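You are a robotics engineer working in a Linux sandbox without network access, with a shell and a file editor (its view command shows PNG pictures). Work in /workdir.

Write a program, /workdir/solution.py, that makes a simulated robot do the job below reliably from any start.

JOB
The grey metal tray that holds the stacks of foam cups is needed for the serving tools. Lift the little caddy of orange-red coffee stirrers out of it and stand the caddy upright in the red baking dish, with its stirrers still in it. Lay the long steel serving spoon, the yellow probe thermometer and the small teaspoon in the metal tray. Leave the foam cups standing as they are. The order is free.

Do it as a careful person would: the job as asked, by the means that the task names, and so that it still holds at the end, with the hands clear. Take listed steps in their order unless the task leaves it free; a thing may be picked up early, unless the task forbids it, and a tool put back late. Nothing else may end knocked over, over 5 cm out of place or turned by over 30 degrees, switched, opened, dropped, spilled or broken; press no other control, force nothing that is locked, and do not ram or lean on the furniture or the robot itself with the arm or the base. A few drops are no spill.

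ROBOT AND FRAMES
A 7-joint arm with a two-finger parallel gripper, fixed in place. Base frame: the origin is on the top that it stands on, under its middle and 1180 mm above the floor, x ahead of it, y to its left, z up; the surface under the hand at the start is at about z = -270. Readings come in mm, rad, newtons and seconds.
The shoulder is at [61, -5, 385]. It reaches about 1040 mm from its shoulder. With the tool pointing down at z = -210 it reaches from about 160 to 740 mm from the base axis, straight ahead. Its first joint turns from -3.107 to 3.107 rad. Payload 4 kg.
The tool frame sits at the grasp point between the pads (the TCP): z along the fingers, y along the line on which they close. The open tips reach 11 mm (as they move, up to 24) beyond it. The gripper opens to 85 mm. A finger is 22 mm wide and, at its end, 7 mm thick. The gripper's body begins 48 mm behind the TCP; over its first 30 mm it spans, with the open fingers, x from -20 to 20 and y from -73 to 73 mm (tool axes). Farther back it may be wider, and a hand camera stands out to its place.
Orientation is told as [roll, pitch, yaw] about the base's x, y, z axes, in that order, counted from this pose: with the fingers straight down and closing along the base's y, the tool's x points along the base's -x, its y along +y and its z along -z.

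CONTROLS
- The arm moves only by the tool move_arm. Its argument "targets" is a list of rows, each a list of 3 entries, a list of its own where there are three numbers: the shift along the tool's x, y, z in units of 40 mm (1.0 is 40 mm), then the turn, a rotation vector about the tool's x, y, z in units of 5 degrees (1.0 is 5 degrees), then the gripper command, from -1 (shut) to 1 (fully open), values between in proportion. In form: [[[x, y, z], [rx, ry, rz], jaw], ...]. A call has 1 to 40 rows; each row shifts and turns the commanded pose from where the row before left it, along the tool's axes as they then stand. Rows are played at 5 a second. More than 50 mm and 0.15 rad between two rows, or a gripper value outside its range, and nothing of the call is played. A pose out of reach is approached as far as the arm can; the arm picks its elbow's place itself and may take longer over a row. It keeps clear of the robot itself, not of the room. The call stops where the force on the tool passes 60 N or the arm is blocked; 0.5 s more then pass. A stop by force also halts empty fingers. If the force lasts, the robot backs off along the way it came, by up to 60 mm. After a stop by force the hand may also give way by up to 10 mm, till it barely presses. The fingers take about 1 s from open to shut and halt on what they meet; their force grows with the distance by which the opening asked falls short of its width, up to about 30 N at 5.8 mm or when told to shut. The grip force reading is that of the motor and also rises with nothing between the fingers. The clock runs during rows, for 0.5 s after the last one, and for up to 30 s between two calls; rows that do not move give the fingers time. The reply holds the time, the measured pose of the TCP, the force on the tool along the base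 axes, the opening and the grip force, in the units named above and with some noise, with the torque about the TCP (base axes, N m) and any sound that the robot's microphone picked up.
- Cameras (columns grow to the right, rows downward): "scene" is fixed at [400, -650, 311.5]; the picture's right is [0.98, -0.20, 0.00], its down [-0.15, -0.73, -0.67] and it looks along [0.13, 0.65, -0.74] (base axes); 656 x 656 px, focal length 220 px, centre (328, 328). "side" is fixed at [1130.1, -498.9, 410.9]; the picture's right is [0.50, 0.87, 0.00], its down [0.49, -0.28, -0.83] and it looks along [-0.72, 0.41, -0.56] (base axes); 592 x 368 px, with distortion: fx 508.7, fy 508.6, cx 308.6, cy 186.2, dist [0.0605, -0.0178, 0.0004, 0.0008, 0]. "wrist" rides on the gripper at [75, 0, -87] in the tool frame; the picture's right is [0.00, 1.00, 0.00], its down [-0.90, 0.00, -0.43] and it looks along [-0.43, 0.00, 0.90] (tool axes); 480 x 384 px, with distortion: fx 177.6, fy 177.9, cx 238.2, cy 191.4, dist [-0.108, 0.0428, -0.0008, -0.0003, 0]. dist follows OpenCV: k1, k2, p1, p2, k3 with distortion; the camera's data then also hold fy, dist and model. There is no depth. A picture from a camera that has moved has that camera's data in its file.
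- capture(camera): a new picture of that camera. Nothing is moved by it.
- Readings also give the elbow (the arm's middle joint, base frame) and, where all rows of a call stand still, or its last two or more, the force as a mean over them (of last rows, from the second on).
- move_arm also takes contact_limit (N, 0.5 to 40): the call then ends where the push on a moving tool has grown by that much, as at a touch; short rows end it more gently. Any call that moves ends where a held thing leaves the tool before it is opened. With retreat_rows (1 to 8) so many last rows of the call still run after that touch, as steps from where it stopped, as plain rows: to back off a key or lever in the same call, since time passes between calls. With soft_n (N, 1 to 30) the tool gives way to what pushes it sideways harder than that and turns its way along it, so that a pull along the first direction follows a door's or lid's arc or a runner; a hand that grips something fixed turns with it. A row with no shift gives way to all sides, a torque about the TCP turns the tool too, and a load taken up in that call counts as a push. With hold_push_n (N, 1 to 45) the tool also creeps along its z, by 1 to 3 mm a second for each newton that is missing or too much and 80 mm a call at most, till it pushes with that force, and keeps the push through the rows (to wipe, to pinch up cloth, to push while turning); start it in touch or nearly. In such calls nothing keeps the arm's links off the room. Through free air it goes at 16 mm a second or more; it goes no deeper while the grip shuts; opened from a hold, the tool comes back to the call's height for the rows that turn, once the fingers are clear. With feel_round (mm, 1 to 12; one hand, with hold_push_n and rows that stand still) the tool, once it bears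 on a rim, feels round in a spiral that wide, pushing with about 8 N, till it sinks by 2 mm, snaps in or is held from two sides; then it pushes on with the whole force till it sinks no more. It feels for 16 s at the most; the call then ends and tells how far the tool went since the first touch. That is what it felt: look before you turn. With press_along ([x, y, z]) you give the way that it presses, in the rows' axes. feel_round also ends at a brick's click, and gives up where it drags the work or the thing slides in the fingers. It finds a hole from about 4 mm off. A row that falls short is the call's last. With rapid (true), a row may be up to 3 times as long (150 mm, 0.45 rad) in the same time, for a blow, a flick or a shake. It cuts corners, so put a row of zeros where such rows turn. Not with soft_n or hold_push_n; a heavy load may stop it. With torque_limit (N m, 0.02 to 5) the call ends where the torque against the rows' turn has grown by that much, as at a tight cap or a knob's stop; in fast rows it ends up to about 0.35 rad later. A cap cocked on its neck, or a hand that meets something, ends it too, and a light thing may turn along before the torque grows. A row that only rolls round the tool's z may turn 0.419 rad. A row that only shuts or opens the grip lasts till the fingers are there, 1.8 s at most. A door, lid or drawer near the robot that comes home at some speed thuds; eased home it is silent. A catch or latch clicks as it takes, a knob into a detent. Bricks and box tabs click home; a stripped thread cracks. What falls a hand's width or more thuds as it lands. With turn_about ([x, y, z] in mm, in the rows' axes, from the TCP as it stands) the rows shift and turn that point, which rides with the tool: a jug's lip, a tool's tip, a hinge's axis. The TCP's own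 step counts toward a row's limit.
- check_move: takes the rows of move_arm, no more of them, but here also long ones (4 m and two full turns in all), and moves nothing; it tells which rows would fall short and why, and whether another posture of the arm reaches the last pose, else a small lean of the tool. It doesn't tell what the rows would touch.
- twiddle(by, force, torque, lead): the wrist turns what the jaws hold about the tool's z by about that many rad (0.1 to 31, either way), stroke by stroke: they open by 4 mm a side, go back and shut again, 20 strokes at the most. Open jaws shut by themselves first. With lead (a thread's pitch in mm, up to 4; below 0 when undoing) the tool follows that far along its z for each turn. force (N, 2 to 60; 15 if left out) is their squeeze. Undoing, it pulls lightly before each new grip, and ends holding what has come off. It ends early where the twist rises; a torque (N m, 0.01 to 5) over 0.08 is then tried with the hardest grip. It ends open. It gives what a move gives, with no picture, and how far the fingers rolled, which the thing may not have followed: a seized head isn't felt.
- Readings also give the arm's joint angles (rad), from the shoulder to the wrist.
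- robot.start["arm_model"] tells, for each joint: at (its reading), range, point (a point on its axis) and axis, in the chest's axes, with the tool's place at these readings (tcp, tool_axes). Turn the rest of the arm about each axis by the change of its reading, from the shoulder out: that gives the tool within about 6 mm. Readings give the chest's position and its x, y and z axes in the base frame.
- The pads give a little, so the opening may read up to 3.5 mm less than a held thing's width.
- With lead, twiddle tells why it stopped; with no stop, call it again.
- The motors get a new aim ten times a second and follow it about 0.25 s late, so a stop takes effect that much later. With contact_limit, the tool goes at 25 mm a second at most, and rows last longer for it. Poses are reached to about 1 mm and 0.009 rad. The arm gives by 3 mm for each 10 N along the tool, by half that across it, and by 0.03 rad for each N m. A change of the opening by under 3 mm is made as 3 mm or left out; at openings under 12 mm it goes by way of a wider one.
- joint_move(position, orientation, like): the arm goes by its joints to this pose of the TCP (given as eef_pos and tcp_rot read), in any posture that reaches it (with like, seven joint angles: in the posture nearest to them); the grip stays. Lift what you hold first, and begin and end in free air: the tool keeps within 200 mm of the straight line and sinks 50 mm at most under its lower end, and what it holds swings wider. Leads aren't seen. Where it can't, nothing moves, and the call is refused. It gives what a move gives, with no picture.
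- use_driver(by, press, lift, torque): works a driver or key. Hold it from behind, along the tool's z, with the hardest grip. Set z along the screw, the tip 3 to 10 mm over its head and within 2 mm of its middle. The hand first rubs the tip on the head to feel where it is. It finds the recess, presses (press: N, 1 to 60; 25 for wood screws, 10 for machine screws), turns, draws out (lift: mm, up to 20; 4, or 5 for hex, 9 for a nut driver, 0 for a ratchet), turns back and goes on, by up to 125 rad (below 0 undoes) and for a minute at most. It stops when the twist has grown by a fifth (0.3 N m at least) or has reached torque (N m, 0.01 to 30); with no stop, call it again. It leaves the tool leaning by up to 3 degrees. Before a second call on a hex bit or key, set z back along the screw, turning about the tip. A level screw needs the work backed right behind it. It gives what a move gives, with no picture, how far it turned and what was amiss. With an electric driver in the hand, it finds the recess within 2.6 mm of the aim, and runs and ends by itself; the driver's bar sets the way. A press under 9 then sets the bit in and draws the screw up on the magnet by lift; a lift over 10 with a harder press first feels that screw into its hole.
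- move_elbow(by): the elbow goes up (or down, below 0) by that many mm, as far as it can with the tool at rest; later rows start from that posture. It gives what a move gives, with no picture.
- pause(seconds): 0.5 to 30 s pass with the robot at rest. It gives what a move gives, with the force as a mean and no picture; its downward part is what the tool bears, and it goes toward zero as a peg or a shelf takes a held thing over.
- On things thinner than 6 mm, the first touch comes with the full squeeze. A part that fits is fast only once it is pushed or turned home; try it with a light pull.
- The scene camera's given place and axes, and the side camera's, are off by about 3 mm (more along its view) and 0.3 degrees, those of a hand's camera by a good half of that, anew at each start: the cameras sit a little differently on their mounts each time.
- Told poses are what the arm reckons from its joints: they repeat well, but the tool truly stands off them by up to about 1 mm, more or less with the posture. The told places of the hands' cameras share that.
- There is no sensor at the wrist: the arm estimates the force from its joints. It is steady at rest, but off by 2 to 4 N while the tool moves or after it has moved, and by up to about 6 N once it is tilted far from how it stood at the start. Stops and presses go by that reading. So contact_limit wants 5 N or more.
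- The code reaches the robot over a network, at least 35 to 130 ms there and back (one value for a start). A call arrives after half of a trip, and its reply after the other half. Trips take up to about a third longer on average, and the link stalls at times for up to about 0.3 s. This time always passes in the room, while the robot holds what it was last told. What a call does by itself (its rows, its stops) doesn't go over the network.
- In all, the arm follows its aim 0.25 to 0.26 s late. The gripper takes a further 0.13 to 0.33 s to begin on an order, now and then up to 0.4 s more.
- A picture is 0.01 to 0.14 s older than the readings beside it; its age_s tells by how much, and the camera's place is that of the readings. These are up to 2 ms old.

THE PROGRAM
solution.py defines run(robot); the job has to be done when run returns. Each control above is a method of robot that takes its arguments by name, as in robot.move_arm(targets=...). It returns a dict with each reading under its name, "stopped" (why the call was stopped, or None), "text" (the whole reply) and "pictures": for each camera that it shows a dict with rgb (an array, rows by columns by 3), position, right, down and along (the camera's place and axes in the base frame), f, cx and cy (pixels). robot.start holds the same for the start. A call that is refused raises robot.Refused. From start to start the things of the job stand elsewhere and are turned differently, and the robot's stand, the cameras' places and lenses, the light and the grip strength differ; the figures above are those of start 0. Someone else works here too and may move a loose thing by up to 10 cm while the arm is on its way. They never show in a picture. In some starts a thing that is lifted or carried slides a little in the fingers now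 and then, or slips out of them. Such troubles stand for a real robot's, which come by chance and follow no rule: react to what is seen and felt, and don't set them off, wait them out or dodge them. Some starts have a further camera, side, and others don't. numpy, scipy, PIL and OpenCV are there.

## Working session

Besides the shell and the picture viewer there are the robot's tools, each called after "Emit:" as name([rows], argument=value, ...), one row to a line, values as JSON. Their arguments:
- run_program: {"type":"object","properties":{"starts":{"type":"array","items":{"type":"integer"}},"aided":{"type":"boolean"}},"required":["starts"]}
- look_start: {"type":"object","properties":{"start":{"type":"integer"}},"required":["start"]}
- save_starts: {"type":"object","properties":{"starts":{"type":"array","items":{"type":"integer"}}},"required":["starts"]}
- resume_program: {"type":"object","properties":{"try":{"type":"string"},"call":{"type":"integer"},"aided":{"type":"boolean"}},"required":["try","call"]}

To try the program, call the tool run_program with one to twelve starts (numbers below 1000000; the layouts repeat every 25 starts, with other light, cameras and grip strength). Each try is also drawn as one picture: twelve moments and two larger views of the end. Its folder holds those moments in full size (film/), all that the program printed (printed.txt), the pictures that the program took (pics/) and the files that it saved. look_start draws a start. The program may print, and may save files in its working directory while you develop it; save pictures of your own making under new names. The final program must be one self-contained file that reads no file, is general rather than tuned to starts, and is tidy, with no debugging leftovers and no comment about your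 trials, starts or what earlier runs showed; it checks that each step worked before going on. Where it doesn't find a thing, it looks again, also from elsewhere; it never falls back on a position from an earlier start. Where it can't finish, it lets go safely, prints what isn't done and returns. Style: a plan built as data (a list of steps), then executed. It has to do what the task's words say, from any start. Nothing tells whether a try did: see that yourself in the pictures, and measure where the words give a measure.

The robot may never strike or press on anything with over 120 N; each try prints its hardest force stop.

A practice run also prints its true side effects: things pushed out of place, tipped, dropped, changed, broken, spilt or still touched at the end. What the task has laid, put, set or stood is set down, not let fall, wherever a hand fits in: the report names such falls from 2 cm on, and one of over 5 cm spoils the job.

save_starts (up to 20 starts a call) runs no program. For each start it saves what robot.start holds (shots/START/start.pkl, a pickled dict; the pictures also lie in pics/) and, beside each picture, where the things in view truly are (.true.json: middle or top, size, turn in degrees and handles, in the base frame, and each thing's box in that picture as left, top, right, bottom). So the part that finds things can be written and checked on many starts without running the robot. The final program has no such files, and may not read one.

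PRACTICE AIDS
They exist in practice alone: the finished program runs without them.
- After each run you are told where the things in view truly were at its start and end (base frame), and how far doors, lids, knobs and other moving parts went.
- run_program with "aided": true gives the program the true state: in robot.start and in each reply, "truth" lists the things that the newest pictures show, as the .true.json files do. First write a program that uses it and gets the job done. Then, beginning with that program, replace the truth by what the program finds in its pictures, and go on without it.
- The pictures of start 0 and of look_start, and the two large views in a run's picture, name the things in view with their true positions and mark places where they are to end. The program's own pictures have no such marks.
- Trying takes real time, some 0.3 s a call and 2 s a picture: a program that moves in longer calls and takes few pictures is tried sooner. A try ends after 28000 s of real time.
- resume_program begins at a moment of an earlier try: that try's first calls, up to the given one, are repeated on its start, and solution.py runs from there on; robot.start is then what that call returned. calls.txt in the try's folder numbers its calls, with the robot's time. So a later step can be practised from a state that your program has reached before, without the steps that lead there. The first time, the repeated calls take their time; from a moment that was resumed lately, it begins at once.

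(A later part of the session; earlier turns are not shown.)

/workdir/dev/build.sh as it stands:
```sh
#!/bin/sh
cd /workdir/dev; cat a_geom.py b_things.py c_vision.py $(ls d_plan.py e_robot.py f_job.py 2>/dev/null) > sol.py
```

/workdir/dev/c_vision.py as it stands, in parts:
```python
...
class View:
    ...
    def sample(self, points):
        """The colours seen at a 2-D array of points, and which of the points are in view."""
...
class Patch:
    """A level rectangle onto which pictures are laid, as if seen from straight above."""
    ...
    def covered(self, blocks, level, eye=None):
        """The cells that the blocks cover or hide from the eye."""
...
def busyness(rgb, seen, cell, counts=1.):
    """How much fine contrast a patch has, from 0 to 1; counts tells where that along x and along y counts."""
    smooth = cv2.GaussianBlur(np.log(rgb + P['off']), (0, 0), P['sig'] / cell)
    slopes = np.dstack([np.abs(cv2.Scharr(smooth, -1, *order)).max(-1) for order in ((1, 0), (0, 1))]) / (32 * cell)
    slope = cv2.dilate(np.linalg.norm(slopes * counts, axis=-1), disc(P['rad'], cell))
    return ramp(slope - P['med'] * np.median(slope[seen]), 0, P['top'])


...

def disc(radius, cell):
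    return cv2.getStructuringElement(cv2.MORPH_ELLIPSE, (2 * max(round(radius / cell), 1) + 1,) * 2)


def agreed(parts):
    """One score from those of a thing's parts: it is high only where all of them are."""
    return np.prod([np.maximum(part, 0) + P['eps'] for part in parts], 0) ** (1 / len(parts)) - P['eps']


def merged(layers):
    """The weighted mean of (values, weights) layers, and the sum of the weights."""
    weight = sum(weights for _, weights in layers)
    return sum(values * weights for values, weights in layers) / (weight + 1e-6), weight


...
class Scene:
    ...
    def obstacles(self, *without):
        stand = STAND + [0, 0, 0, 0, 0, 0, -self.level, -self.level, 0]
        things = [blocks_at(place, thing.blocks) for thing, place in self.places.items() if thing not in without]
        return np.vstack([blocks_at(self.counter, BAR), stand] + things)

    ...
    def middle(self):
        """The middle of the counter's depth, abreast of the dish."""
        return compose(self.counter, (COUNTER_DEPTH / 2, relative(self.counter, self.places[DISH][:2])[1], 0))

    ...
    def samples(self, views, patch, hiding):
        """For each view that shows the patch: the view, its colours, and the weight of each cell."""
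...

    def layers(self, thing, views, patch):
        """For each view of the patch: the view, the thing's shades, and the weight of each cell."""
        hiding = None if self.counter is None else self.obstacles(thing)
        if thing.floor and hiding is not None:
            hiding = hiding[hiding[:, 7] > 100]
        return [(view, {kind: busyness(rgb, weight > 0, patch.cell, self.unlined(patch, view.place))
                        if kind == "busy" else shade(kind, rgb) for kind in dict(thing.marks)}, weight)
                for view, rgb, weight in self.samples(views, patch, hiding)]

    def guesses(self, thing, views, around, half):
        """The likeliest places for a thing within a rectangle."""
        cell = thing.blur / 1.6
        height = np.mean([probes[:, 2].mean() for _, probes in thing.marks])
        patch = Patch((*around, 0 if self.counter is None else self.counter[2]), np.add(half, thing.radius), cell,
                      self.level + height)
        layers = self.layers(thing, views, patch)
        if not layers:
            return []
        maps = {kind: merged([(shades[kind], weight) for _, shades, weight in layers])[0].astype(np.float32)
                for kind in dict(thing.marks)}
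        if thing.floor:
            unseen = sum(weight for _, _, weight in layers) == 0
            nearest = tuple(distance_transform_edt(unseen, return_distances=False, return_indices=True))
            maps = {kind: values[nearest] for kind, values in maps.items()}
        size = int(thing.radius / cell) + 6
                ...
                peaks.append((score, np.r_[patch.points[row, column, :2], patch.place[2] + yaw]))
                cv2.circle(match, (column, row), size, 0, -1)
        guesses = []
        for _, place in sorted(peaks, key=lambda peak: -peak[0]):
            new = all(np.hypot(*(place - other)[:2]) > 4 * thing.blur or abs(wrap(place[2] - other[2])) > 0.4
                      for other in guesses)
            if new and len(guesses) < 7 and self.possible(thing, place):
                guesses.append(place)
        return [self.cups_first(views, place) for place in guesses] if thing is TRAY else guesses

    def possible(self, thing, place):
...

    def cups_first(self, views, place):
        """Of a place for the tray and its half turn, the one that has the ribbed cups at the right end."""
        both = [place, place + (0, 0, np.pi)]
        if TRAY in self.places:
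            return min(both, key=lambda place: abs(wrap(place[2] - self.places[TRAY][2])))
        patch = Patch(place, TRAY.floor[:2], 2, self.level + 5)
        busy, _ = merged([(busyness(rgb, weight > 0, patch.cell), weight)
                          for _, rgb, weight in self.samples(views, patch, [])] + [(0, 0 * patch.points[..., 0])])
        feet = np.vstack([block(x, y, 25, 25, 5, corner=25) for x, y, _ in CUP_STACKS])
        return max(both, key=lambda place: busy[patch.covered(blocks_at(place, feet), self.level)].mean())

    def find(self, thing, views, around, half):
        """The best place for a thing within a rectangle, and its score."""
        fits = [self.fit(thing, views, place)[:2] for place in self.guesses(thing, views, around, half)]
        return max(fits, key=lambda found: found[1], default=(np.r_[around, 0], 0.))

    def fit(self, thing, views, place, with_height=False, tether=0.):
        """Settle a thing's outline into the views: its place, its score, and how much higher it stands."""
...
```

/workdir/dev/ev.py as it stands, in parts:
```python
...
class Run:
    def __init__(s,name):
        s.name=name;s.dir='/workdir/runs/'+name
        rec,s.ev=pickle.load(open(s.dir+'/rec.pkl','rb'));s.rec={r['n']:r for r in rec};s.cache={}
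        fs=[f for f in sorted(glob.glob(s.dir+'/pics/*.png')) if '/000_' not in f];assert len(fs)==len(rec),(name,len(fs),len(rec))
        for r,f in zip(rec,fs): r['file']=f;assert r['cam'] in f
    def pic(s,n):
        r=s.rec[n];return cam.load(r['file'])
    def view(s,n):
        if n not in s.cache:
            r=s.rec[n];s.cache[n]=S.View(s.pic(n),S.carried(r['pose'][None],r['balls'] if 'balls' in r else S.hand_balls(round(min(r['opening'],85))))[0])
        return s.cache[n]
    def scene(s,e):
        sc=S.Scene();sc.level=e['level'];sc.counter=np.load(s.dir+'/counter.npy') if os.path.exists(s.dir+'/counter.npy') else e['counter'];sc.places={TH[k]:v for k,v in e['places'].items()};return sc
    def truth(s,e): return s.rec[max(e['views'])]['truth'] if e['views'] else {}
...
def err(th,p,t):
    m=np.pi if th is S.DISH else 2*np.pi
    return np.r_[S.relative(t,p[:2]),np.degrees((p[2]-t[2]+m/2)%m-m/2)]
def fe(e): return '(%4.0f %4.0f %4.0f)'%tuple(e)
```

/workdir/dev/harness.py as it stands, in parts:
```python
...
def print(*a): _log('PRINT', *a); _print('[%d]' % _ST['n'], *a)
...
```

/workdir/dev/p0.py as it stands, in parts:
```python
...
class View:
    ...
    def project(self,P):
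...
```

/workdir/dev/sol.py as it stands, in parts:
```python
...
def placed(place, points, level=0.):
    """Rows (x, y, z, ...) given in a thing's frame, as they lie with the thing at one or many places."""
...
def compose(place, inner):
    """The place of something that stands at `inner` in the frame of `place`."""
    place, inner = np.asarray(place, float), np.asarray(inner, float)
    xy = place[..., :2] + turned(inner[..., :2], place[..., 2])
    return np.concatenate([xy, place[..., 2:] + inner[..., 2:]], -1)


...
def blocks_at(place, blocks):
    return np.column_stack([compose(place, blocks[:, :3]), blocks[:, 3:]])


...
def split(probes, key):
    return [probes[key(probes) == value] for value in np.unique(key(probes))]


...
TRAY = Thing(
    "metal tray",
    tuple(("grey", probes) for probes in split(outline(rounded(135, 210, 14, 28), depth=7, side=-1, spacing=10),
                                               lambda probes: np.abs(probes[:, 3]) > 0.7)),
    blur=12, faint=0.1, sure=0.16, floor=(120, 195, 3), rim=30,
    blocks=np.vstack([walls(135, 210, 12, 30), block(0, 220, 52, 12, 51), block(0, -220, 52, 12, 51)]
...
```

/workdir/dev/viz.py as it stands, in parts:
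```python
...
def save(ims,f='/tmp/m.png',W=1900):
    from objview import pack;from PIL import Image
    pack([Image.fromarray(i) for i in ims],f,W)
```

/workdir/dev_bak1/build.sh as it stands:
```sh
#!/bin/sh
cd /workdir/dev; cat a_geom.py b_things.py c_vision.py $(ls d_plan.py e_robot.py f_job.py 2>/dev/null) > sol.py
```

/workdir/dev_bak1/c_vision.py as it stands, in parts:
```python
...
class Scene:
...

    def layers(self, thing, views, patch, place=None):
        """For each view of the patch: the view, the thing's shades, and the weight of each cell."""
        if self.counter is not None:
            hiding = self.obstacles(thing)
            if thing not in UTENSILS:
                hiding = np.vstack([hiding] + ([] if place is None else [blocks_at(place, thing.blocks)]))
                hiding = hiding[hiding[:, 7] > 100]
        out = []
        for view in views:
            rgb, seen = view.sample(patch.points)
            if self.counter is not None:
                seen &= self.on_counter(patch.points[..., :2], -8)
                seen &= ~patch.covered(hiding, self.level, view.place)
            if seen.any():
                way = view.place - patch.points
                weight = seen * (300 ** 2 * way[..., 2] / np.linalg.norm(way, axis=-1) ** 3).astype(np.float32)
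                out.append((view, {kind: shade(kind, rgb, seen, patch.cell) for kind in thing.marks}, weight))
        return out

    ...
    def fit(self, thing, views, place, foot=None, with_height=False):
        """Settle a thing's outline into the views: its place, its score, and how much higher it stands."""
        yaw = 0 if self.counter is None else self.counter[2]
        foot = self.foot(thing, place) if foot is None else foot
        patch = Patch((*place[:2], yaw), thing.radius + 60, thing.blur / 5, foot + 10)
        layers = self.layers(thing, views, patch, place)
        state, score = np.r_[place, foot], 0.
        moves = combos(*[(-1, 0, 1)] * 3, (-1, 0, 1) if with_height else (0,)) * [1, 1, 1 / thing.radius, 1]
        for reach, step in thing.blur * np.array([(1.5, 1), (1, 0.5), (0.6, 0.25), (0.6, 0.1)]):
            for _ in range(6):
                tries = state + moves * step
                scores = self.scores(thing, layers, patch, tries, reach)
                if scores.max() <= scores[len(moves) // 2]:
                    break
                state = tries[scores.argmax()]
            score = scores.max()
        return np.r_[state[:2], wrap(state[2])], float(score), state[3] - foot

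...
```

```bash
cd /workdir/runs; for s in 35 39; do echo == $s; grep -v -E '^\s*(move|hop)' 010_start$s/log.txt | head -50 | cut -c1-220; done
```

```text
== 35
[2 2s] move 7  (471 270 510)(3.14 -0.00 0.00) w 85.3 F (0 -0 2) q (0.4 0.5 -0.4 0.9 0.2 1.8 2.4)  
[4 4s] hop 0.44 (471 270 511)(2.71 -0.00 0.00) w 85.3 F (-2 2 -0) q (0.6 0.5 -0.0 0.9 0.0 1.8 2.1)  
[5 6s] hop 0.42 (472 270 510)(2.29 -0.00 0.00) w 85.3 F (-1 -1 1) q (0.6 0.5 0.0 0.9 -0.0 1.8 1.7)  
[6 8s] hop 0.42 (471 270 510)(1.86 -0.00 0.00) w 85.3 F (-3 -2 -1) q (0.6 0.5 0.0 0.9 -0.0 1.8 1.3)  
[8 10s] hop 0.44 (471 270 510)(1.43 -0.00 0.00) w 85.3 F (1 1 0) q (0.6 0.5 -0.0 0.9 0.0 1.8 0.9)  
[9 12s] hop 0.41 (472 270 510)(1.01 -0.00 0.00) w 85.3 F (-0 -0 -1) q (0.6 0.5 0.0 0.9 -0.0 1.8 0.4)  
[10 14s] hop 0.44 (472 270 510)(0.58 -0.00 0.00) w 85.3 F (-1 -0 1) q (0.6 0.5 -0.0 0.9 0.0 1.8 0.0)  
[11 14s] settle_level True level 6.8 score 0.55 err (-2.3 -1.2 0.1)
[12 18s] hop 0.37 (371 242 510)(0.69 0.00 -0.00) w 85.3 F (-0 0 -0) q (0.6 0.2 -0.1 1.3 0.0 1.6 0.0)  
[13 19s] hop 0.25 (269 214 510)(0.80 -0.00 -0.00) w 85.3 F (-0 -1 -0) q (0.7 -0.0 -0.1 1.6 -0.0 1.6 0.0)  
[14 19s] settle_level True level 6.8 score 0.54 err (-1.2 -0.8 -0.1)
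[14 19s] find_counter offset -213 yaw 135.0
[15 22s] hop 0.20 OFF (226 274 469)(0.84 0.00 -0.00) w 85.3 F (-2 -0 1) q (0.8 0.0 -0.3 1.6 0.0 1.5 -0.2)  
[16 24s] hop 0.42 (183 332 430)(0.89 -0.00 0.00) w 85.3 F (-0 -1 1) q (1.2 0.1 -0.0 1.7 -0.0 1.4 -0.3)  
[18 26s] hop 0.33 (267 412 429)(0.96 -0.00 0.01) w 85.3 F (-2 -0 0) q (1.1 0.4 0.0 1.3 -0.0 1.4 -0.1)  
[19 28s] hop 0.49 (350 492 429)(1.04 -0.00 0.00) w 85.3 F (-1 1 2) q (1.0 0.7 0.0 0.8 -0.0 1.6 0.0)  
[21 30s] hop 0.27 (435 545 452)(0.97 0.30 -0.00) w 85.3 F (1 -0 2) q (1.0 0.7 0.0 0.8 -0.0 1.4 0.0)  
[22 30s] settle_level True level 5.6 score 0.57 err (-2.4 -0.5 -0.1)
[22 30s] find_counter offset -209 yaw 135.0
[22 30s] find_joints offset -207 yaw 135.2
[22 30s] search metal tray 8 r 0.31 score 0.31 err (29.4 873.8 45.0) tz (3.0, 0) 2.3s BAD
[22 30s] search stirrer caddy 7 r 0.39 score 0.39 err (2.2 1.1 -0.5) tz (27.0, 0) 2.0s 
[22 30s] search wooden spoon 7 r 0.62 score 0.62 err None tz None 3.8s 
[22 30s] search probe thermometer 7 r 0.31 score 0.31 err (-2.6 -7.9 6.5) tz (10.0, 0) 3.2s 
[22 30s] search serving spoon 7 r 0.56 score 0.56 err (2.4 -0.7 0.7) tz (11.0, 0) 4.8s 
[22 30s] search teaspoon 7 r 0.47 score 0.47 err (0.6 2.3 0.4) tz (7.0, 0) 5.6s 
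[23 55s] hop 0.14 (459 548 363)(0.95 0.25 -0.00) w 85.3 F (-2 -1 4) q (0.9 0.8 0.0 0.9 -0.0 1.2 0.0)  
[24 56s] hop 0.13 (483 550 276)(0.91 0.20 0.00) w 85.3 F (-1 1 0) q (0.9 0.9 0.0 0.9 -0.0 1.1 0.0)  
[25 57s] hop 0.17 (507 554 188)(0.89 0.15 -0.00) w 85.3 F (-2 -0 2) q (0.9 1.1 0.0 0.8 -0.0 1.1 0.0)  
[26 57s] update stirrer caddy 1 r 0.54 score 0.54 err (1.1 1.0 0.2) tz (27.0, 0) 0.3s 
[27 59s] move 3  (507 554 188)(0.90 0.15 -0.00) w 85.3 F (-3 1 2) q (0.9 1.1 0.0 0.8 -0.0 1.1 0.0)  
[28 60s] hop 0.21 (556 614 116)(0.79 0.29 0.00) w 85.3 F (-0 -1 1) q (0.9 1.3 0.1 0.6 -0.0 1.0 -0.1)  
[29 60s] still_there stirrer caddy 1 r 1.00 score 0.51 err (0.7 0.6 0.2) tz (27.0, 0) 0.0s 
[30 65s] move 19 6 (557 615 47)(0.79 0.30 -0.00) w 85.3 F (-1 0 4) q (0.9 1.4 0.1 0.6 -0.0 0.8 -0.1)  
[31 67s] move 3  (557 615 47)(0.79 0.30 -0.00) w 69.9 F (-2 1 4) q (0.9 1.4 0.1 0.6 -0.0 0.8 -0.1)  
[32 68s] move 6  (557 614 86)(0.79 0.30 0.01) w 69.9 F (-1 0 -1) q (0.9 1.3 0.1 0.6 -0.0 0.9 -0.1)  
[32 68s] pick_up stirrer caddy (0 3 41)(4.71 0.30 0.00)
[33 72s] hop 0.64 (494 524 96)(0.66 0.30 0.00) w 69.9 F (-1 -0 1) q (1.0 1.0 0.1 1.3 -0.0 0.5 -0.2)  
[34 74s] hop 0.44 (431 433 106)(0.51 0.30 0.00) w 69.9 F (-1 -0 -0) q (1.0 0.8 0.2 1.7 -0.0 0.3 -0.4)  
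[35 75s] hop 0.36 (368 343 117)(0.38 0.30 0.00) w 69.9 F (-1 1 1) q (1.1 0.7 0.3 2.1 -0.1 0.1 -0.5)  
[36 77s] hop 0.32 (305 253 126)(0.24 0.30 -0.00) w 69.9 F (-1 1 2) q (1.2 0.6 0.3 2.4 -0.1 -0.1 -0.6)  
[38 77s] still_there baking dish 2 r 1.00 score 0.46 err (16.0 -0.0 0.9) tz (5.0, 0) 0.4s 
[39 82s] move 24 6 (305 252 57)(0.24 0.30 0.01) w 69.9 F (-1 -0 4) q (1.1 0.8 0.2 2.4 -0.1 -0.3 -0.6) stopped in row 19: the force on the tool changed by as much as was asked; the commanded pose now lies on the row's lin
[40 83s] move 12 6 (304 253 56)(0.24 0.30 0.00) w 69.9 F (-3 0 3) q (1.1 0.9 0.2 2.4 -0.2 -0.3 -0.6) stopped in row 3: the force on the tool changed by as much as was asked; the commanded pose now lies on the row's line,
[41 85s] move 3  (304 253 56)(0.24 0.30 0.00) w 83.6 F (-3 0 3) q (1.1 0.9 0.2 2.4 -0.2 -0.3 -0.6)  
[42 86s] move 4  (304 253 68)(0.24 0.30 0.00) w 84.0 F (-1 -1 0) q (1.1 0.8 0.2 2.4 -0.2 -0.3 -0.6)  
[43 88s] move 6  (305 253 133)(0.24 0.30 0.00) w 83.6 F (-1 -0 1) q (1.2 0.6 0.3 2.4 -0.2 -0.1 -0.6)  
[44 91s] hop 0.61 (256 243 199)(0.20 -0.00 0.00) w 84.0 F (0 1 -0) q (0.9 0.4 0.0 2.2 -0.0 0.5 -0.7)  
[45 91s] update stirrer caddy 1 r 0.44 score 0.44 err (0.6 -0.2 0.1) tz (28.0, 0) 0.3s 
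[46 94s] hop 0.36 (215 255 197)(0.71 0.03 0.00) w 83.6 F (0 -1 1) q (1.1 0.3 0.0 2.3 0.0 0.5 -0.3)  
== 39
[2 2s] move 9  (323 -360 341)(-3.14 -0.00 0.00) w 85.1 F (1 -0 -0) q (-0.8 0.4 0.1 1.6 -0.1 1.2 -2.1)  
[4 4s] hop 0.31 (323 -360 340)(-2.78 -0.00 0.00) w 85.1 F (-0 0 1) q (-1.0 0.4 -0.0 1.6 0.0 1.2 -1.8)  
[5 6s] hop 0.35 (324 -360 341)(-2.41 0.00 -0.00) w 85.1 F (-0 -1 1) q (-1.0 0.4 -0.0 1.6 0.0 1.2 -1.5)  
[6 8s] hop 0.39 (324 -360 340)(-2.04 -0.00 -0.00) w 85.1 F (1 -1 0) q (-0.9 0.4 0.0 1.6 -0.0 1.2 -1.1)  
[8 10s] hop 0.55 (324 -360 340)(-1.49 -0.00 -0.00) w 85.1 F (1 -1 1) q (-0.9 0.4 0.0 1.6 -0.0 1.2 -0.5)  
[9 13s] hop 0.55 (324 -360 340)(-0.94 -0.00 0.00) w 85.1 F (1 -1 1) q (-0.9 0.4 0.0 1.6 -0.0 1.2 0.0)  
[10 13s] settle_level False level -234.3 score 0.20 err (-10.8 -34.6 -0.6)
[11 16s] hop 0.24 (336 -245 340)(-0.65 -0.00 0.00) w 85.1 F (0 -1 2) q (-0.8 0.2 -0.0 1.8 0.0 1.1 0.1)  
[12 17s] hop 0.29 (348 -130 341)(-0.35 -0.00 0.00) w 85.1 F (1 -2 1) q (-0.5 0.1 -0.0 2.0 0.0 1.1 0.1)  
[13 19s] hop 0.35 (359 -16 340)(-0.06 0.00 -0.00) w 85.1 F (-0 -1 1) q (-0.1 0.1 -0.1 2.0 0.0 1.1 -0.0)  
[14 19s] settle_level True level -270.9 score 0.47 err (1.2 -1.6 0.4)
[14 19s] find_counter offset 141 yaw 0.0
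[15 23s] hop 0.28 (361 -119 314)(-0.12 0.03 0.00) w 85.1 F (1 -0 0) q (-0.4 0.1 -0.0 2.0 -0.0 0.9 0.3)  
[16 25s] hop 0.30 (363 -222 287)(-0.18 0.05 0.00) w 85.1 F (0 -1 1) q (-0.7 0.3 -0.1 2.0 -0.0 0.9 0.5)  
[17 26s] hop 0.22 (366 -325 260)(-0.24 0.07 0.00) w 85.1 F (1 -0 2) q (-0.9 0.4 -0.1 1.8 -0.0 0.8 0.6)  
[18 27s] hop 0.23 (368 -426 234)(-0.31 0.10 0.00) w 85.1 F (-1 -1 1) q (-1.1 0.6 -0.1 1.6 0.0 0.9 0.7)  
[19 29s] hop 0.32 (370 -529 208)(-0.36 0.12 0.00) w 85.1 F (-0 -1 1) q (-1.1 0.8 -0.1 1.2 -0.0 1.0 0.7)  
[20 31s] hop 0.44 (372 -631 182)(-0.43 0.15 -0.00) w 85.1 F (-1 -1 2) q (-1.2 1.1 -0.1 0.8 -0.0 1.1 0.7)  
[22 33s] hop 0.36 (403 -529 167)(-0.48 0.07 -0.00) w 85.1 F (0 -1 1) q (-1.0 0.9 -0.0 1.2 -0.0 1.0 0.5)  
[23 34s] hop 0.21 (434 -426 152)(-0.53 0.00 -0.00) w 85.1 F (0 -1 1) q (-0.8 0.9 0.0 1.4 -0.0 0.9 0.3)  
[25 36s] hop 0.32 (434 -312 152)(-0.51 0.00 -0.00) w 85.1 F (-0 -1 1) q (-0.7 0.7 0.0 1.7 -0.0 0.7 0.2)  
[26 37s] hop 0.23 (433 -197 152)(-0.48 0.00 0.00) w 85.1 F (-0 -1 2) q (-0.5 0.6 0.0 1.9 -0.0 0.6 0.0)  
[28 39s] hop 0.26 (432 -85 152)(-0.38 0.00 0.00) w 85.1 F (-0 -2 2) q (-0.2 0.6 0.0 2.1 -0.0 0.5 -0.1)  
[29 40s] hop 0.29 (430 25 152)(-0.26 0.00 0.00) w 85.1 F (0 0 1) q (0.1 0.6 0.0 2.1 -0.0 0.5 -0.3)  
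[31 42s] hop 0.29 (429 137 152)(-0.16 0.00 -0.00) w 85.1 F (-0 -1 1) q (0.4 0.6 0.0 2.0 -0.0 0.5 -0.5)  
[32 43s] hop 0.23 (429 249 151)(-0.05 0.00 -0.00) w 85.1 F (-0 -1 1) q (0.6 0.7 0.0 1.8 -0.0 0.6 -0.6)  
[34 45s] hop 0.27 (428 364 152)(-0.04 0.00 -0.00) w 85.1 F (0 -0 0) q (0.8 0.8 0.0 1.6 -0.0 0.8 -0.8)  
[35 47s] hop 0.37 (428 478 151)(-0.03 0.00 0.00) w 85.1 F (1 -2 2) q (0.9 0.9 0.0 1.2 -0.0 1.0 -0.9)  
[37 48s] hop 0.26 (409 558 166)(0.36 0.07 -0.00) w 85.1 F (0 -0 -0) q (1.1 1.0 0.1 1.0 0.0 1.1 -0.7)  
[38 50s] hop 0.31 (390 638 181)(0.75 0.15 0.00) w 85.1 F (1 -2 1) q (1.1 1.1 0.1 0.8 0.0 1.1 -0.4)  
[39 50s] settle_level True level -270.9 score 0.52 err (1.2 -1.6 0.4)
[39 50s] find_counter offset 141 yaw 0.0
[39 50s] find_joints offset 151 yaw 0.0
[39 50s] search metal tray 12 r 0.29 score 0.29 err (-4.5 3.6 -180.0) tz (-267.0, 0) 3.2s BAD
[39 50s] search stirrer caddy 11 r 0.08 score 0.08 err (4.3 6.5 -2.4) tz (-243.0, 0) 3.3s 
[39 50s] search wooden spoon 11 r 0.64 score 0.64 err None tz None 3.8s 
[39 50s] search probe thermometer 11 r 0.31 score 0.31 err (-1.8 -4.6 -0.4) tz (-260.0, 0) 4.4s 
[39 50s] search serving spoon 11 r 0.36 score 0.36 err (2.2 2.7 0.8) tz (-259.0, 0) 6.7s 
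[39 50s] search teaspoon 11 r 0.34 score 0.34 err (1.8 -5.2 1.2) tz (-263.0, 0) 7.3s 
[40 82s] hop 0.54 (382 536 144)(0.60 0.15 0.00) w 85.1 F (1 -0 0) q (1.1 0.9 0.1 1.3 -0.0 0.8 -0.5)  
[41 84s] hop 0.38 (373 434 105)(0.45 0.15 0.00) w 85.1 F (1 -0 1) q (1.1 0.8 0.1 1.7 -0.0 0.5 -0.5)  
[42 86s] hop 0.30 (365 333 66)(0.29 0.15 -0.00) w 85.1 F (-0 -1 1) q (1.0 0.8 0.1 2.0 -0.0 0.2 -0.6)  
[43 87s] hop 0.30 (356 231 27)(0.14 0.15 -0.00) w 85.1 F (-0 -0 1) q (0.8 0.9 0.1 2.2 -0.0 -0.1 -0.6)  
[44 89s] hop 0.32 (348 130 -11)(-0.02 0.15 -0.00) w 85.1 F (-0 -1 1) q (0.6 1.0 0.1 2.4 0.0 -0.4 -0.6)  
[45 90s] hop 0.38 (339 29 -50)(-0.17 0.15 0.00) w 85.1 F (1 -1 0) q (0.2 1.2 0.1 2.4 -0.0 -0.7 -0.3)  
[46 92s] hop 0.43 (331 -72 -89)(-0.33 0.15 0.00) w 85.1 F (0 -1 0) q (-0.2 1.3 0.0 2.4 0.0 -0.7 -0.1)  
[47 94s] hop 0.38 (321 -191 -89)(-0.69 0.15 0.00) w 85.1 F (0 -1 0) q (-0.6 1.3 0.0 2.3 0.0 -0.6 -0.1)  
[48 96s] hop 0.27 (310 -310 -88)(-1.05 0.15 0.00) w 85.1 F (0 -0 1) q (-0.9 1.2 0.0 2.1 -0.0 -0.3 -0.2)  
[49 97s] hop 0.32 (300 -428 -89)(-1.41 0.15 -0.00) w 85.1 F (1 -1 1) q (-1.0 1.2 0.1 1.7 -0.1 0.0 -0.3)  
[50 97s] update stirrer caddy 1 r 0.32 score 0.32 err (-2.9 4.1 -0.6) tz (-243.0, 0) 0.3s 
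```

```bash
cd /workdir/dev; cat viz.py v1.py cam.py; ls ../runs/010_start35 ../runs/010_start35/pics | head -40
```

```text
import sol as S,cv2,numpy as np
def show(sc,thing,views,place,cell=1.5,reach=None,half=None,foot=0):
    P=S.Patch(place,half or thing.radius+40,cell,sc.level+10);out=[]
    for view,shades,w in sc.layers(thing,views,P,place):
        rgb,_=view.sample(P.points)
        for k in [None]+list(shades):
            im=np.clip((rgb*.85 if k is None else np.dstack([shades[k]]*3))*255,0,255).astype('u1').copy()
            im[w==0]=im[w==0]//3+np.array([0,0,60],'u1')
            for kind,pr in thing.marks.items():
                pts=S.placed(place,pr[:,:3],sc.foot(thing,place));way=view.place-pts
                f=np.sign((way[:,:2]*S.turned(pr[:,3:5],place[2])).sum(1)-0.2*way[:,2])*pr[:,6]>=0
                for u,v in P.cells(pts[f],view.place): cv2.circle(im,(int(round(u)),int(round(v))),0,(0,255,0),-1)
            out.append(im)
    return out
def save(ims,f='/tmp/m.png',W=1900):
    from objview import pack;from PIL import Image
    pack([Image.fromarray(i) for i in ims],f,W)
from ev import *
import viz,sys
ims=[]
for R in runs()[int(sys.argv[1]):int(sys.argv[2])]:
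    e=[e for e in R.ev if e['op']=='search'][0];sc=R.scene(e)
    ns=e['views'];V=[R.view(n) for n in ns if R.rec[n]['cam']=='wrist']
    mid=S.compose(sc.counter,(286,S.relative(sc.counter,sc.places[S.DISH][:2])[1],np.pi/2))
    P=S.Patch(mid,(900,300),2,sc.level+8)
    L=[]
    for v in V:
        rgb,seen=v.sample(P.points);way=v.place-P.points
        L.append((rgb,(seen*(300**2*way[...,2]/np.linalg.norm(way,axis=-1)**3)**4)[...,None]))
    w=sum(l[1] for l in L);m=sum(l[0]*l[1] for l in L)/(w+1e-12)
    ims.append(np.clip(m*220,0,255).astype('u1'));print(R.name,len(V))
viz.save(ims,W=1820)
import numpy as np, cv2, json
from PIL import Image
def load(f):
    f=f.replace('.png','')
    d=json.load(open(f+'.json'))
    for k in('position','right','down','along'): d[k]=np.array(d[k],float)
    d['rgb']=np.array(Image.open(f+'.png').convert('RGB'))
    return d
def project(c,P):
    d=np.asarray(P,float)-c['position']
    z=d@c['along'];zz=np.maximum(z,1e-3)
    x=d@c['right']/zz;y=d@c['down']/zz
    r2=x*x+y*y
    if 'dist' in c:
        k1,k2,p1,p2,k3=c['dist']
        s=1+k1*r2+k2*r2**2+k3*r2**3
        x,y=x*s+2*p1*x*y+p2*(r2+2*x*x),y*s+p1*(r2+2*y*y)+2*p2*x*y
    u=c['cx']+c['f']*x;v=c['cy']+c.get('fy',c['f'])*y
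    bad=(z<1)|(r2>4.5)
    return np.stack([np.where(bad,-1e4,u),np.where(bad,-1e4,v)],-1)
def ray(c,uv):
    K=np.array([[c['f'],0,c['cx']],[0,c.get('fy',c['f']),c['cy']],[0,0,1.]])
    n=cv2.undistortPointsIter(np.array(uv,float).reshape(-1,1,2),K,np.array(c.get('dist',[0,0,0,0,0.]),float),None,None,(3,100,1e-8)).reshape(-1,2)
    return n[:,:1]*c['right']+n[:,1:]*c['down']+c['along']
def onz(c,uv,z):
    r=ray(c,uv);return c['position']+r*((z-c['position'][2])/r[:,2:])
def ortho(c,x0,x1,y0,y1,z,res,off=0):
    X,Y=np.meshgrid(np.arange(x0,x1,res),np.arange(y1,y0,-res))
    uv=project(c,np.stack([X,Y,np.full_like(X,z,dtype=float)],-1)).astype(np.float32)+off
    return cv2.remap(c['rgb'],uv[...,0],uv[...,1],cv2.INTER_CUBIC)
def tri(cs,uvs):
    A=np.zeros((3,3));b=np.zeros(3)
    for c,uv in zip(cs,uvs):
        r=ray(c,[uv])[0];r/=np.linalg.norm(r);M=np.eye(3)-np.outer(r,r);A+=M;b+=M@c['position']
    return np.linalg.solve(A,b)
../runs/010_start35:
calls.txt
film
film.png
log.txt
pics
printed.txt
rec.pkl
solution.py

../runs/010_start35/pics:
000_scene.json
000_scene.png
000_side.json
000_side.png
000_wrist.json
000_wrist.png
001_scene.json
001_scene.png
003_wrist.json
003_wrist.png
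008_wrist.json
008_wrist.png
013_wrist.json
013_wrist.png
017_wrist.json
017_wrist.png
021_wrist.json
021_wrist.png
024_wrist.json
024_wrist.png
027_wrist.json
027_wrist.png
032_wrist.json
032_wrist.png
036_wrist.json
036_wrist.png
046_wrist.json
046_wrist.png
047_scene.json
```

```bash
cd /workdir/dev; cat > v5.py <<'E'
from ev import *
import viz,sys,cv2
ims=[]
for name in sys.argv[1].split(','):
    R=Run(name)
    e=[e for e in R.ev if e['op']=='search' and e['thing']=='metal tray'][0];sc=R.scene(e)
    T=R.truth(e)['metal tray']
    P=S.Patch(T,(175,260),2.5,sc.level+28)
    for n in e['views']:
        v=R.view(n);rgb,seen=v.sample(P.points)
        if seen.mean()<0.6: continue
        im=np.clip(rgb*220*seen[...,None],0,255).astype('u1').copy()
        cv2.putText(im,'%s:%d%s'%(name[-2:],n,R.rec[n]['cam'][0]),(2,10),0,.35,(255,0,255));ims.append(im)
viz.save(ims,W=1600)
E
rm -f /tmp/m.png; python3 v5.py 010_start35,010_start39,010_start53,010_start55
```

```text
Traceback (most recent call last):
  File "/workdir/dev/v5.py", line 5, in <module>
    R=Run(name)
  File "/workdir/dev/ev.py", line 9, in __init__
    for r,f in zip(rec,fs): r['file']=f;assert r['cam'] in f
                                               ^^^^^^^^^^^^^
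AssertionError
```

View /tmp/m.png

```text
The path /tmp/m.png does not exist. Please provide a valid path.
```

```bash
cd /workdir/dev; python3 - <<'E'
s=open('ev.py').read()
s=s.replace("sorted(glob.glob(s.dir+'/pics/*.png'))","sorted(glob.glob(s.dir+'/pics/*.png'),key=lambda f:int(os.path.basename(f).split('_')[0]))")
open('ev.py','w').write(s)
E
rm -f /tmp/m.png; python3 v5.py 010_start35,010_start39,010_start53,010_start55
```

```text
(no output)
```

View /tmp/m.png

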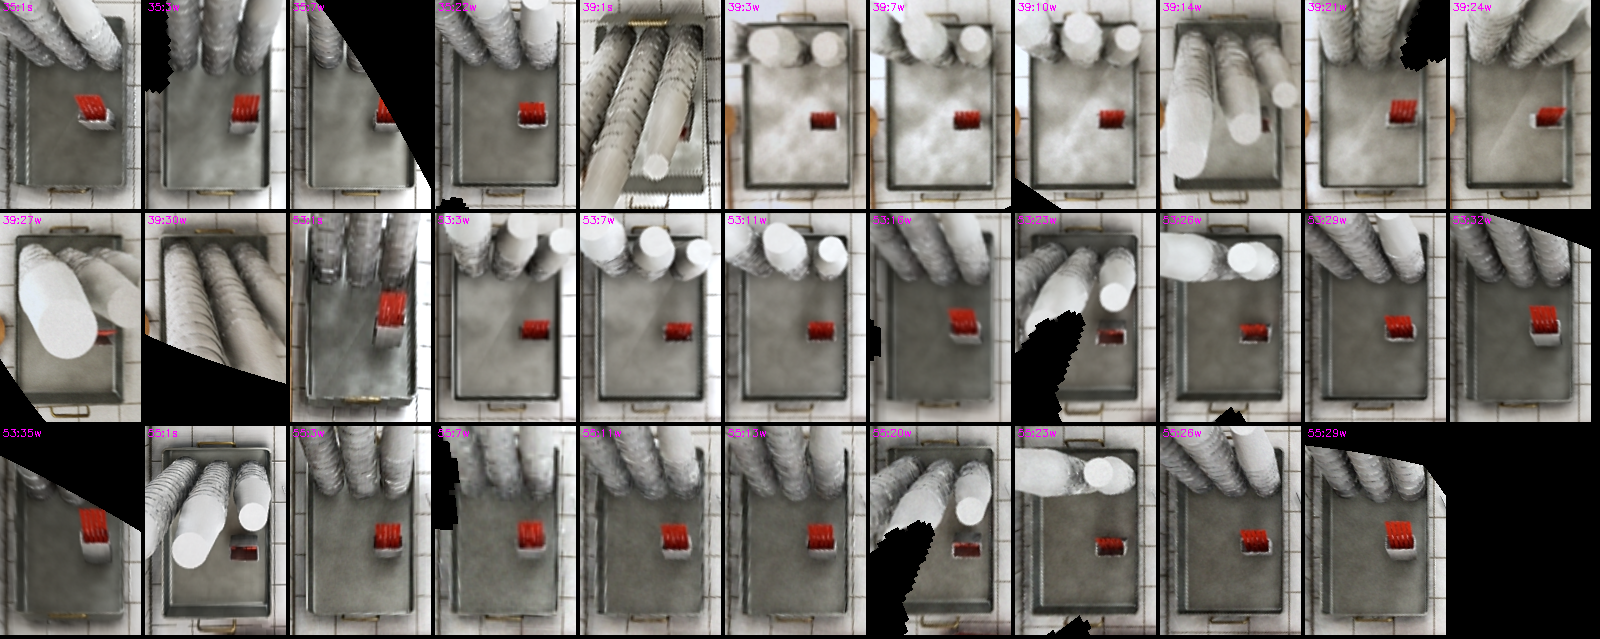

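```bash
cd /workdir/dev; python3 - <<'E'
s=open('c_vision.py').read()
s=s.replace('''    def layers(self, thing, views, patch):
        """For each view of the patch: the view, the thing's shades, and the weight of each cell."""
        hiding = None if self.counter is None else self.obstacles(thing)
        if thing.floor and hiding is not None:
            hiding = hiding[hiding[:, 7] > 100]
''','''    def layers(self, thing, views, patch, place=None):
        """For each view of the patch: the view, the thing's shades, and the weight of each cell."""
        hiding = None if self.counter is None else self.obstacles(thing)
        if thing.floor and hiding is not None:
            hiding = tall(hiding if place is None else np.vstack([hiding, blocks_at(place, thing.blocks)]))
''')
s=s.replace('''        return [self.cups_first(views, place) for place in guesses] if thing is TRAY else guesses
''','''        return guesses + [place + (0, 0, np.pi) for place in guesses if thing is TRAY]
''')
a=s.index('    def cups_first');b=s.index('    def find(self')
s=s[:a]+'''    def cups_seen(self, views, place):
        """How much busier the floor of a tray at that place is where its cups would hide it than elsewhere."""
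        patch = Patch(place, np.subtract(TRAY.floor[:2], 10), 2, self.level + 10)
        cups, floor = [(0, 0)], [(0, 0)]
        for view, rgb, weight in self.samples(views, patch, tall(self.obstacles(TRAY))):
            busy = busyness(rgb, weight > 0, patch.cell)
            hidden = patch.covered(blocks_at(place, tall(TRAY.blocks)), self.level, view.place)
            near = cv2.dilate(hidden.astype(np.uint8), disc(12, patch.cell)) > 0
            for sums, part in ((cups, weight * hidden), (floor, weight * ~near)):
                sums.append(((busy * part).sum() / (part.sum() + 1e-6), part.sum()))
        return merged(cups)[0] - merged(floor)[0]

'''+s[b:]
s=s.replace("layers = self.layers(thing, views, patch)\n        state, score","layers = self.layers(thing, views, patch, place)\n        state, score")
s=s.replace('''def disc(radius''','''def tall(blocks):
    return blocks[blocks[:, 7] > 100]


def disc(radius''')
open('c_vision.py','w').write(s)
E
sh build.sh
cat > t10.py <<'E'
import os;os.environ['OMP_NUM_THREADS']=os.environ['OPENBLAS_NUM_THREADS']='1'
from ev import *
import sys,cv2,multiprocessing as mp
cv2.setNumThreads(1)
def one(name):
    R=Run(name)
    e=[e for e in R.ev if e['op']=='search' and e['thing']=='metal tray'][0];sc=R.scene(e)
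    T=R.truth(e)['metal tray'];V=[R.view(n) for n in e['views']];th=S.TRAY
    out=[]
    for g in sc.guesses(th,V,sc.middle[:2],(S.COUNTER_DEPTH/2,900)):
        p,q,_=sc.fit(th,V,g);out.append((q,sc.cups_seen(V,p),err(th,p,T)))
    good=lambda e:np.hypot(*e[:2])<25 and abs(e[2])<10
    g=sorted([o for o in out if good(o[2])],key=lambda o:-o[0])[:1];f=[o for o in out if not good(o[2])]
    f=sorted(f,key=lambda o:-S.agreed(o[:2]))[:2]+sorted(f,key=lambda o:-o[0])[:1]
    return name[-7:]+' '+' | '.join('%.2f %.2f %s'%(o[0],o[1],fe(o[2])) for o in g+f)
rs=[os.path.basename(os.path.dirname(f)) for p in sys.argv[1].split(',') for f in sorted(glob.glob(f'/workdir/runs/{p}/rec.pkl'))]
with mp.Pool(2) as pool: print('\n'.join(pool.map(one,rs,1)))
E
time python3 t10.py '00[78]*,01*'
```

```text
_start0 0.26 0.27 (   0    2   -0) | 0.21 -0.20 (   0    0  180) | 0.21 -0.20 (   0    1  180) | 0.21 -0.20 (   0    0  180)
start26 0.28 0.28 (   3   -0   -1) | 0.14 0.08 (   4   96  179) | 0.20 -0.21 (   2   12  179) | 0.20 -0.21 (   2   12  179)
start29 0.25 0.34 (   1   -2   -0) | 0.06 0.28 (  61  655  167) | 0.12 0.07 (   3   79  179) | 0.21 -0.23 (   0   -2  179)
start32 0.23 0.14 (   1   -2   -0) | 0.06 0.12 ( 125  664   -0) | 0.05 0.10 (   1  274  179) | 0.17 -0.13 (  -1   -2 -180)
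start35 0.26 0.26 (   3   -2    0) | 0.07 0.13 (  83  704   18) | 0.07 0.09 (  86  698   77) | 0.20 -0.15 (   3   12  180)
start38 0.21 0.16 (  -2    1    0) | 0.13 -0.11 (  -2    5 -179) | 0.13 -0.11 (  -2    5 -180) | 0.13 -0.11 (  -2    5 -179)
start39 0.33 0.10 (  -4    3   -0) | 0.24 -0.09 (  -4    1 -180) | 0.24 -0.09 (  -4    1 -180) | 0.24 -0.09 (  -4    1 -180)
start41 0.27 0.18 (   1   -0    0) | 0.05 0.15 (  92   29   36) | 0.08 0.10 (  24   41   11) | 0.17 -0.14 (   2    0 -180)
start44 0.23 0.08 (   2    1   -1) | 0.13 0.06 ( -25    7    6) | 0.07 0.11 (-168 -594 -106) | 0.13 0.06 ( -25    7    6)
start46 0.28 0.26 (   2   -3    0) | 0.07 0.07 (  10   21  -39) | 0.18 -0.20 (   2   -3  180) | 0.18 -0.20 (   2   -3  180)
start49 0.23 0.17 (  -3    0   -0) | 0.05 0.09 (-130 -634  -68) | 0.06 0.07 ( -46   -7   15) | 0.14 -0.08 (  -1   19  179)
start35 0.27 0.27 (   3   -1    0) | 0.34 0.09 (  29  874 -134) | 0.13 0.14 (  41  792  -33) | 0.34 0.09 (  29  874 -134)
start39 0.33 0.11 (  -5    2   -0) | 0.24 -0.10 (  -3    2 -180) | 0.24 -0.10 (  -5    2 -180) | 0.24 -0.10 (  -3    2 -180)
start53 0.31 0.19 (  -1   -0   -0) | 0.03 0.14 ( 272 1484   -0) | 0.20 -0.11 (  -1    1 -180) | 0.20 -0.11 (  -1    1 -180)
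start55 0.31 0.19 (  -1    2    0) | 0.09 0.10 (  -1  254 -179) | 0.22 -0.15 (  -1    2 -180) | 0.22 -0.15 (  -1    2 -180)
real	0m46.761s
user	1m25.659s
sys	0m0.252s
```

```bash
cd /workdir/dev; cat > v6.py <<'E'
from ev import *
import viz,sys,cv2
R=Run('010_start35')
e=[e for e in R.ev if e['op']=='search' and e['thing']=='metal tray'][0];sc=R.scene(e)
T=R.truth(e)['metal tray'];F=S.compose(T,(29,874,np.radians(45)));print(T,F)
ims=[]
for n in e['views']:
    v=R.view(n);im=R.pic(n)['rgb'].copy();c=R.pic(n)
    for pl,col in((T,(0,255,0)),(F,(255,0,255))):
        for u,w in cam.project(c,S.placed(pl,np.vstack([p[:,:3] for _,p in S.TRAY.marks]),sc.level)): cv2.circle(im,(int(u),int(w)),1,col,-1)
    ims.append(cv2.resize(im,None,fx=.8,fy=.8) if im.shape[0]<500 else cv2.resize(im,None,fx=.6,fy=.6))
viz.save(ims,W=1600)
E
rm -f /tmp/m.png; python3 v6.py
```

```text
[635.         595.           2.35619449] [-3.51742341 -2.5052301   3.14159265]
```

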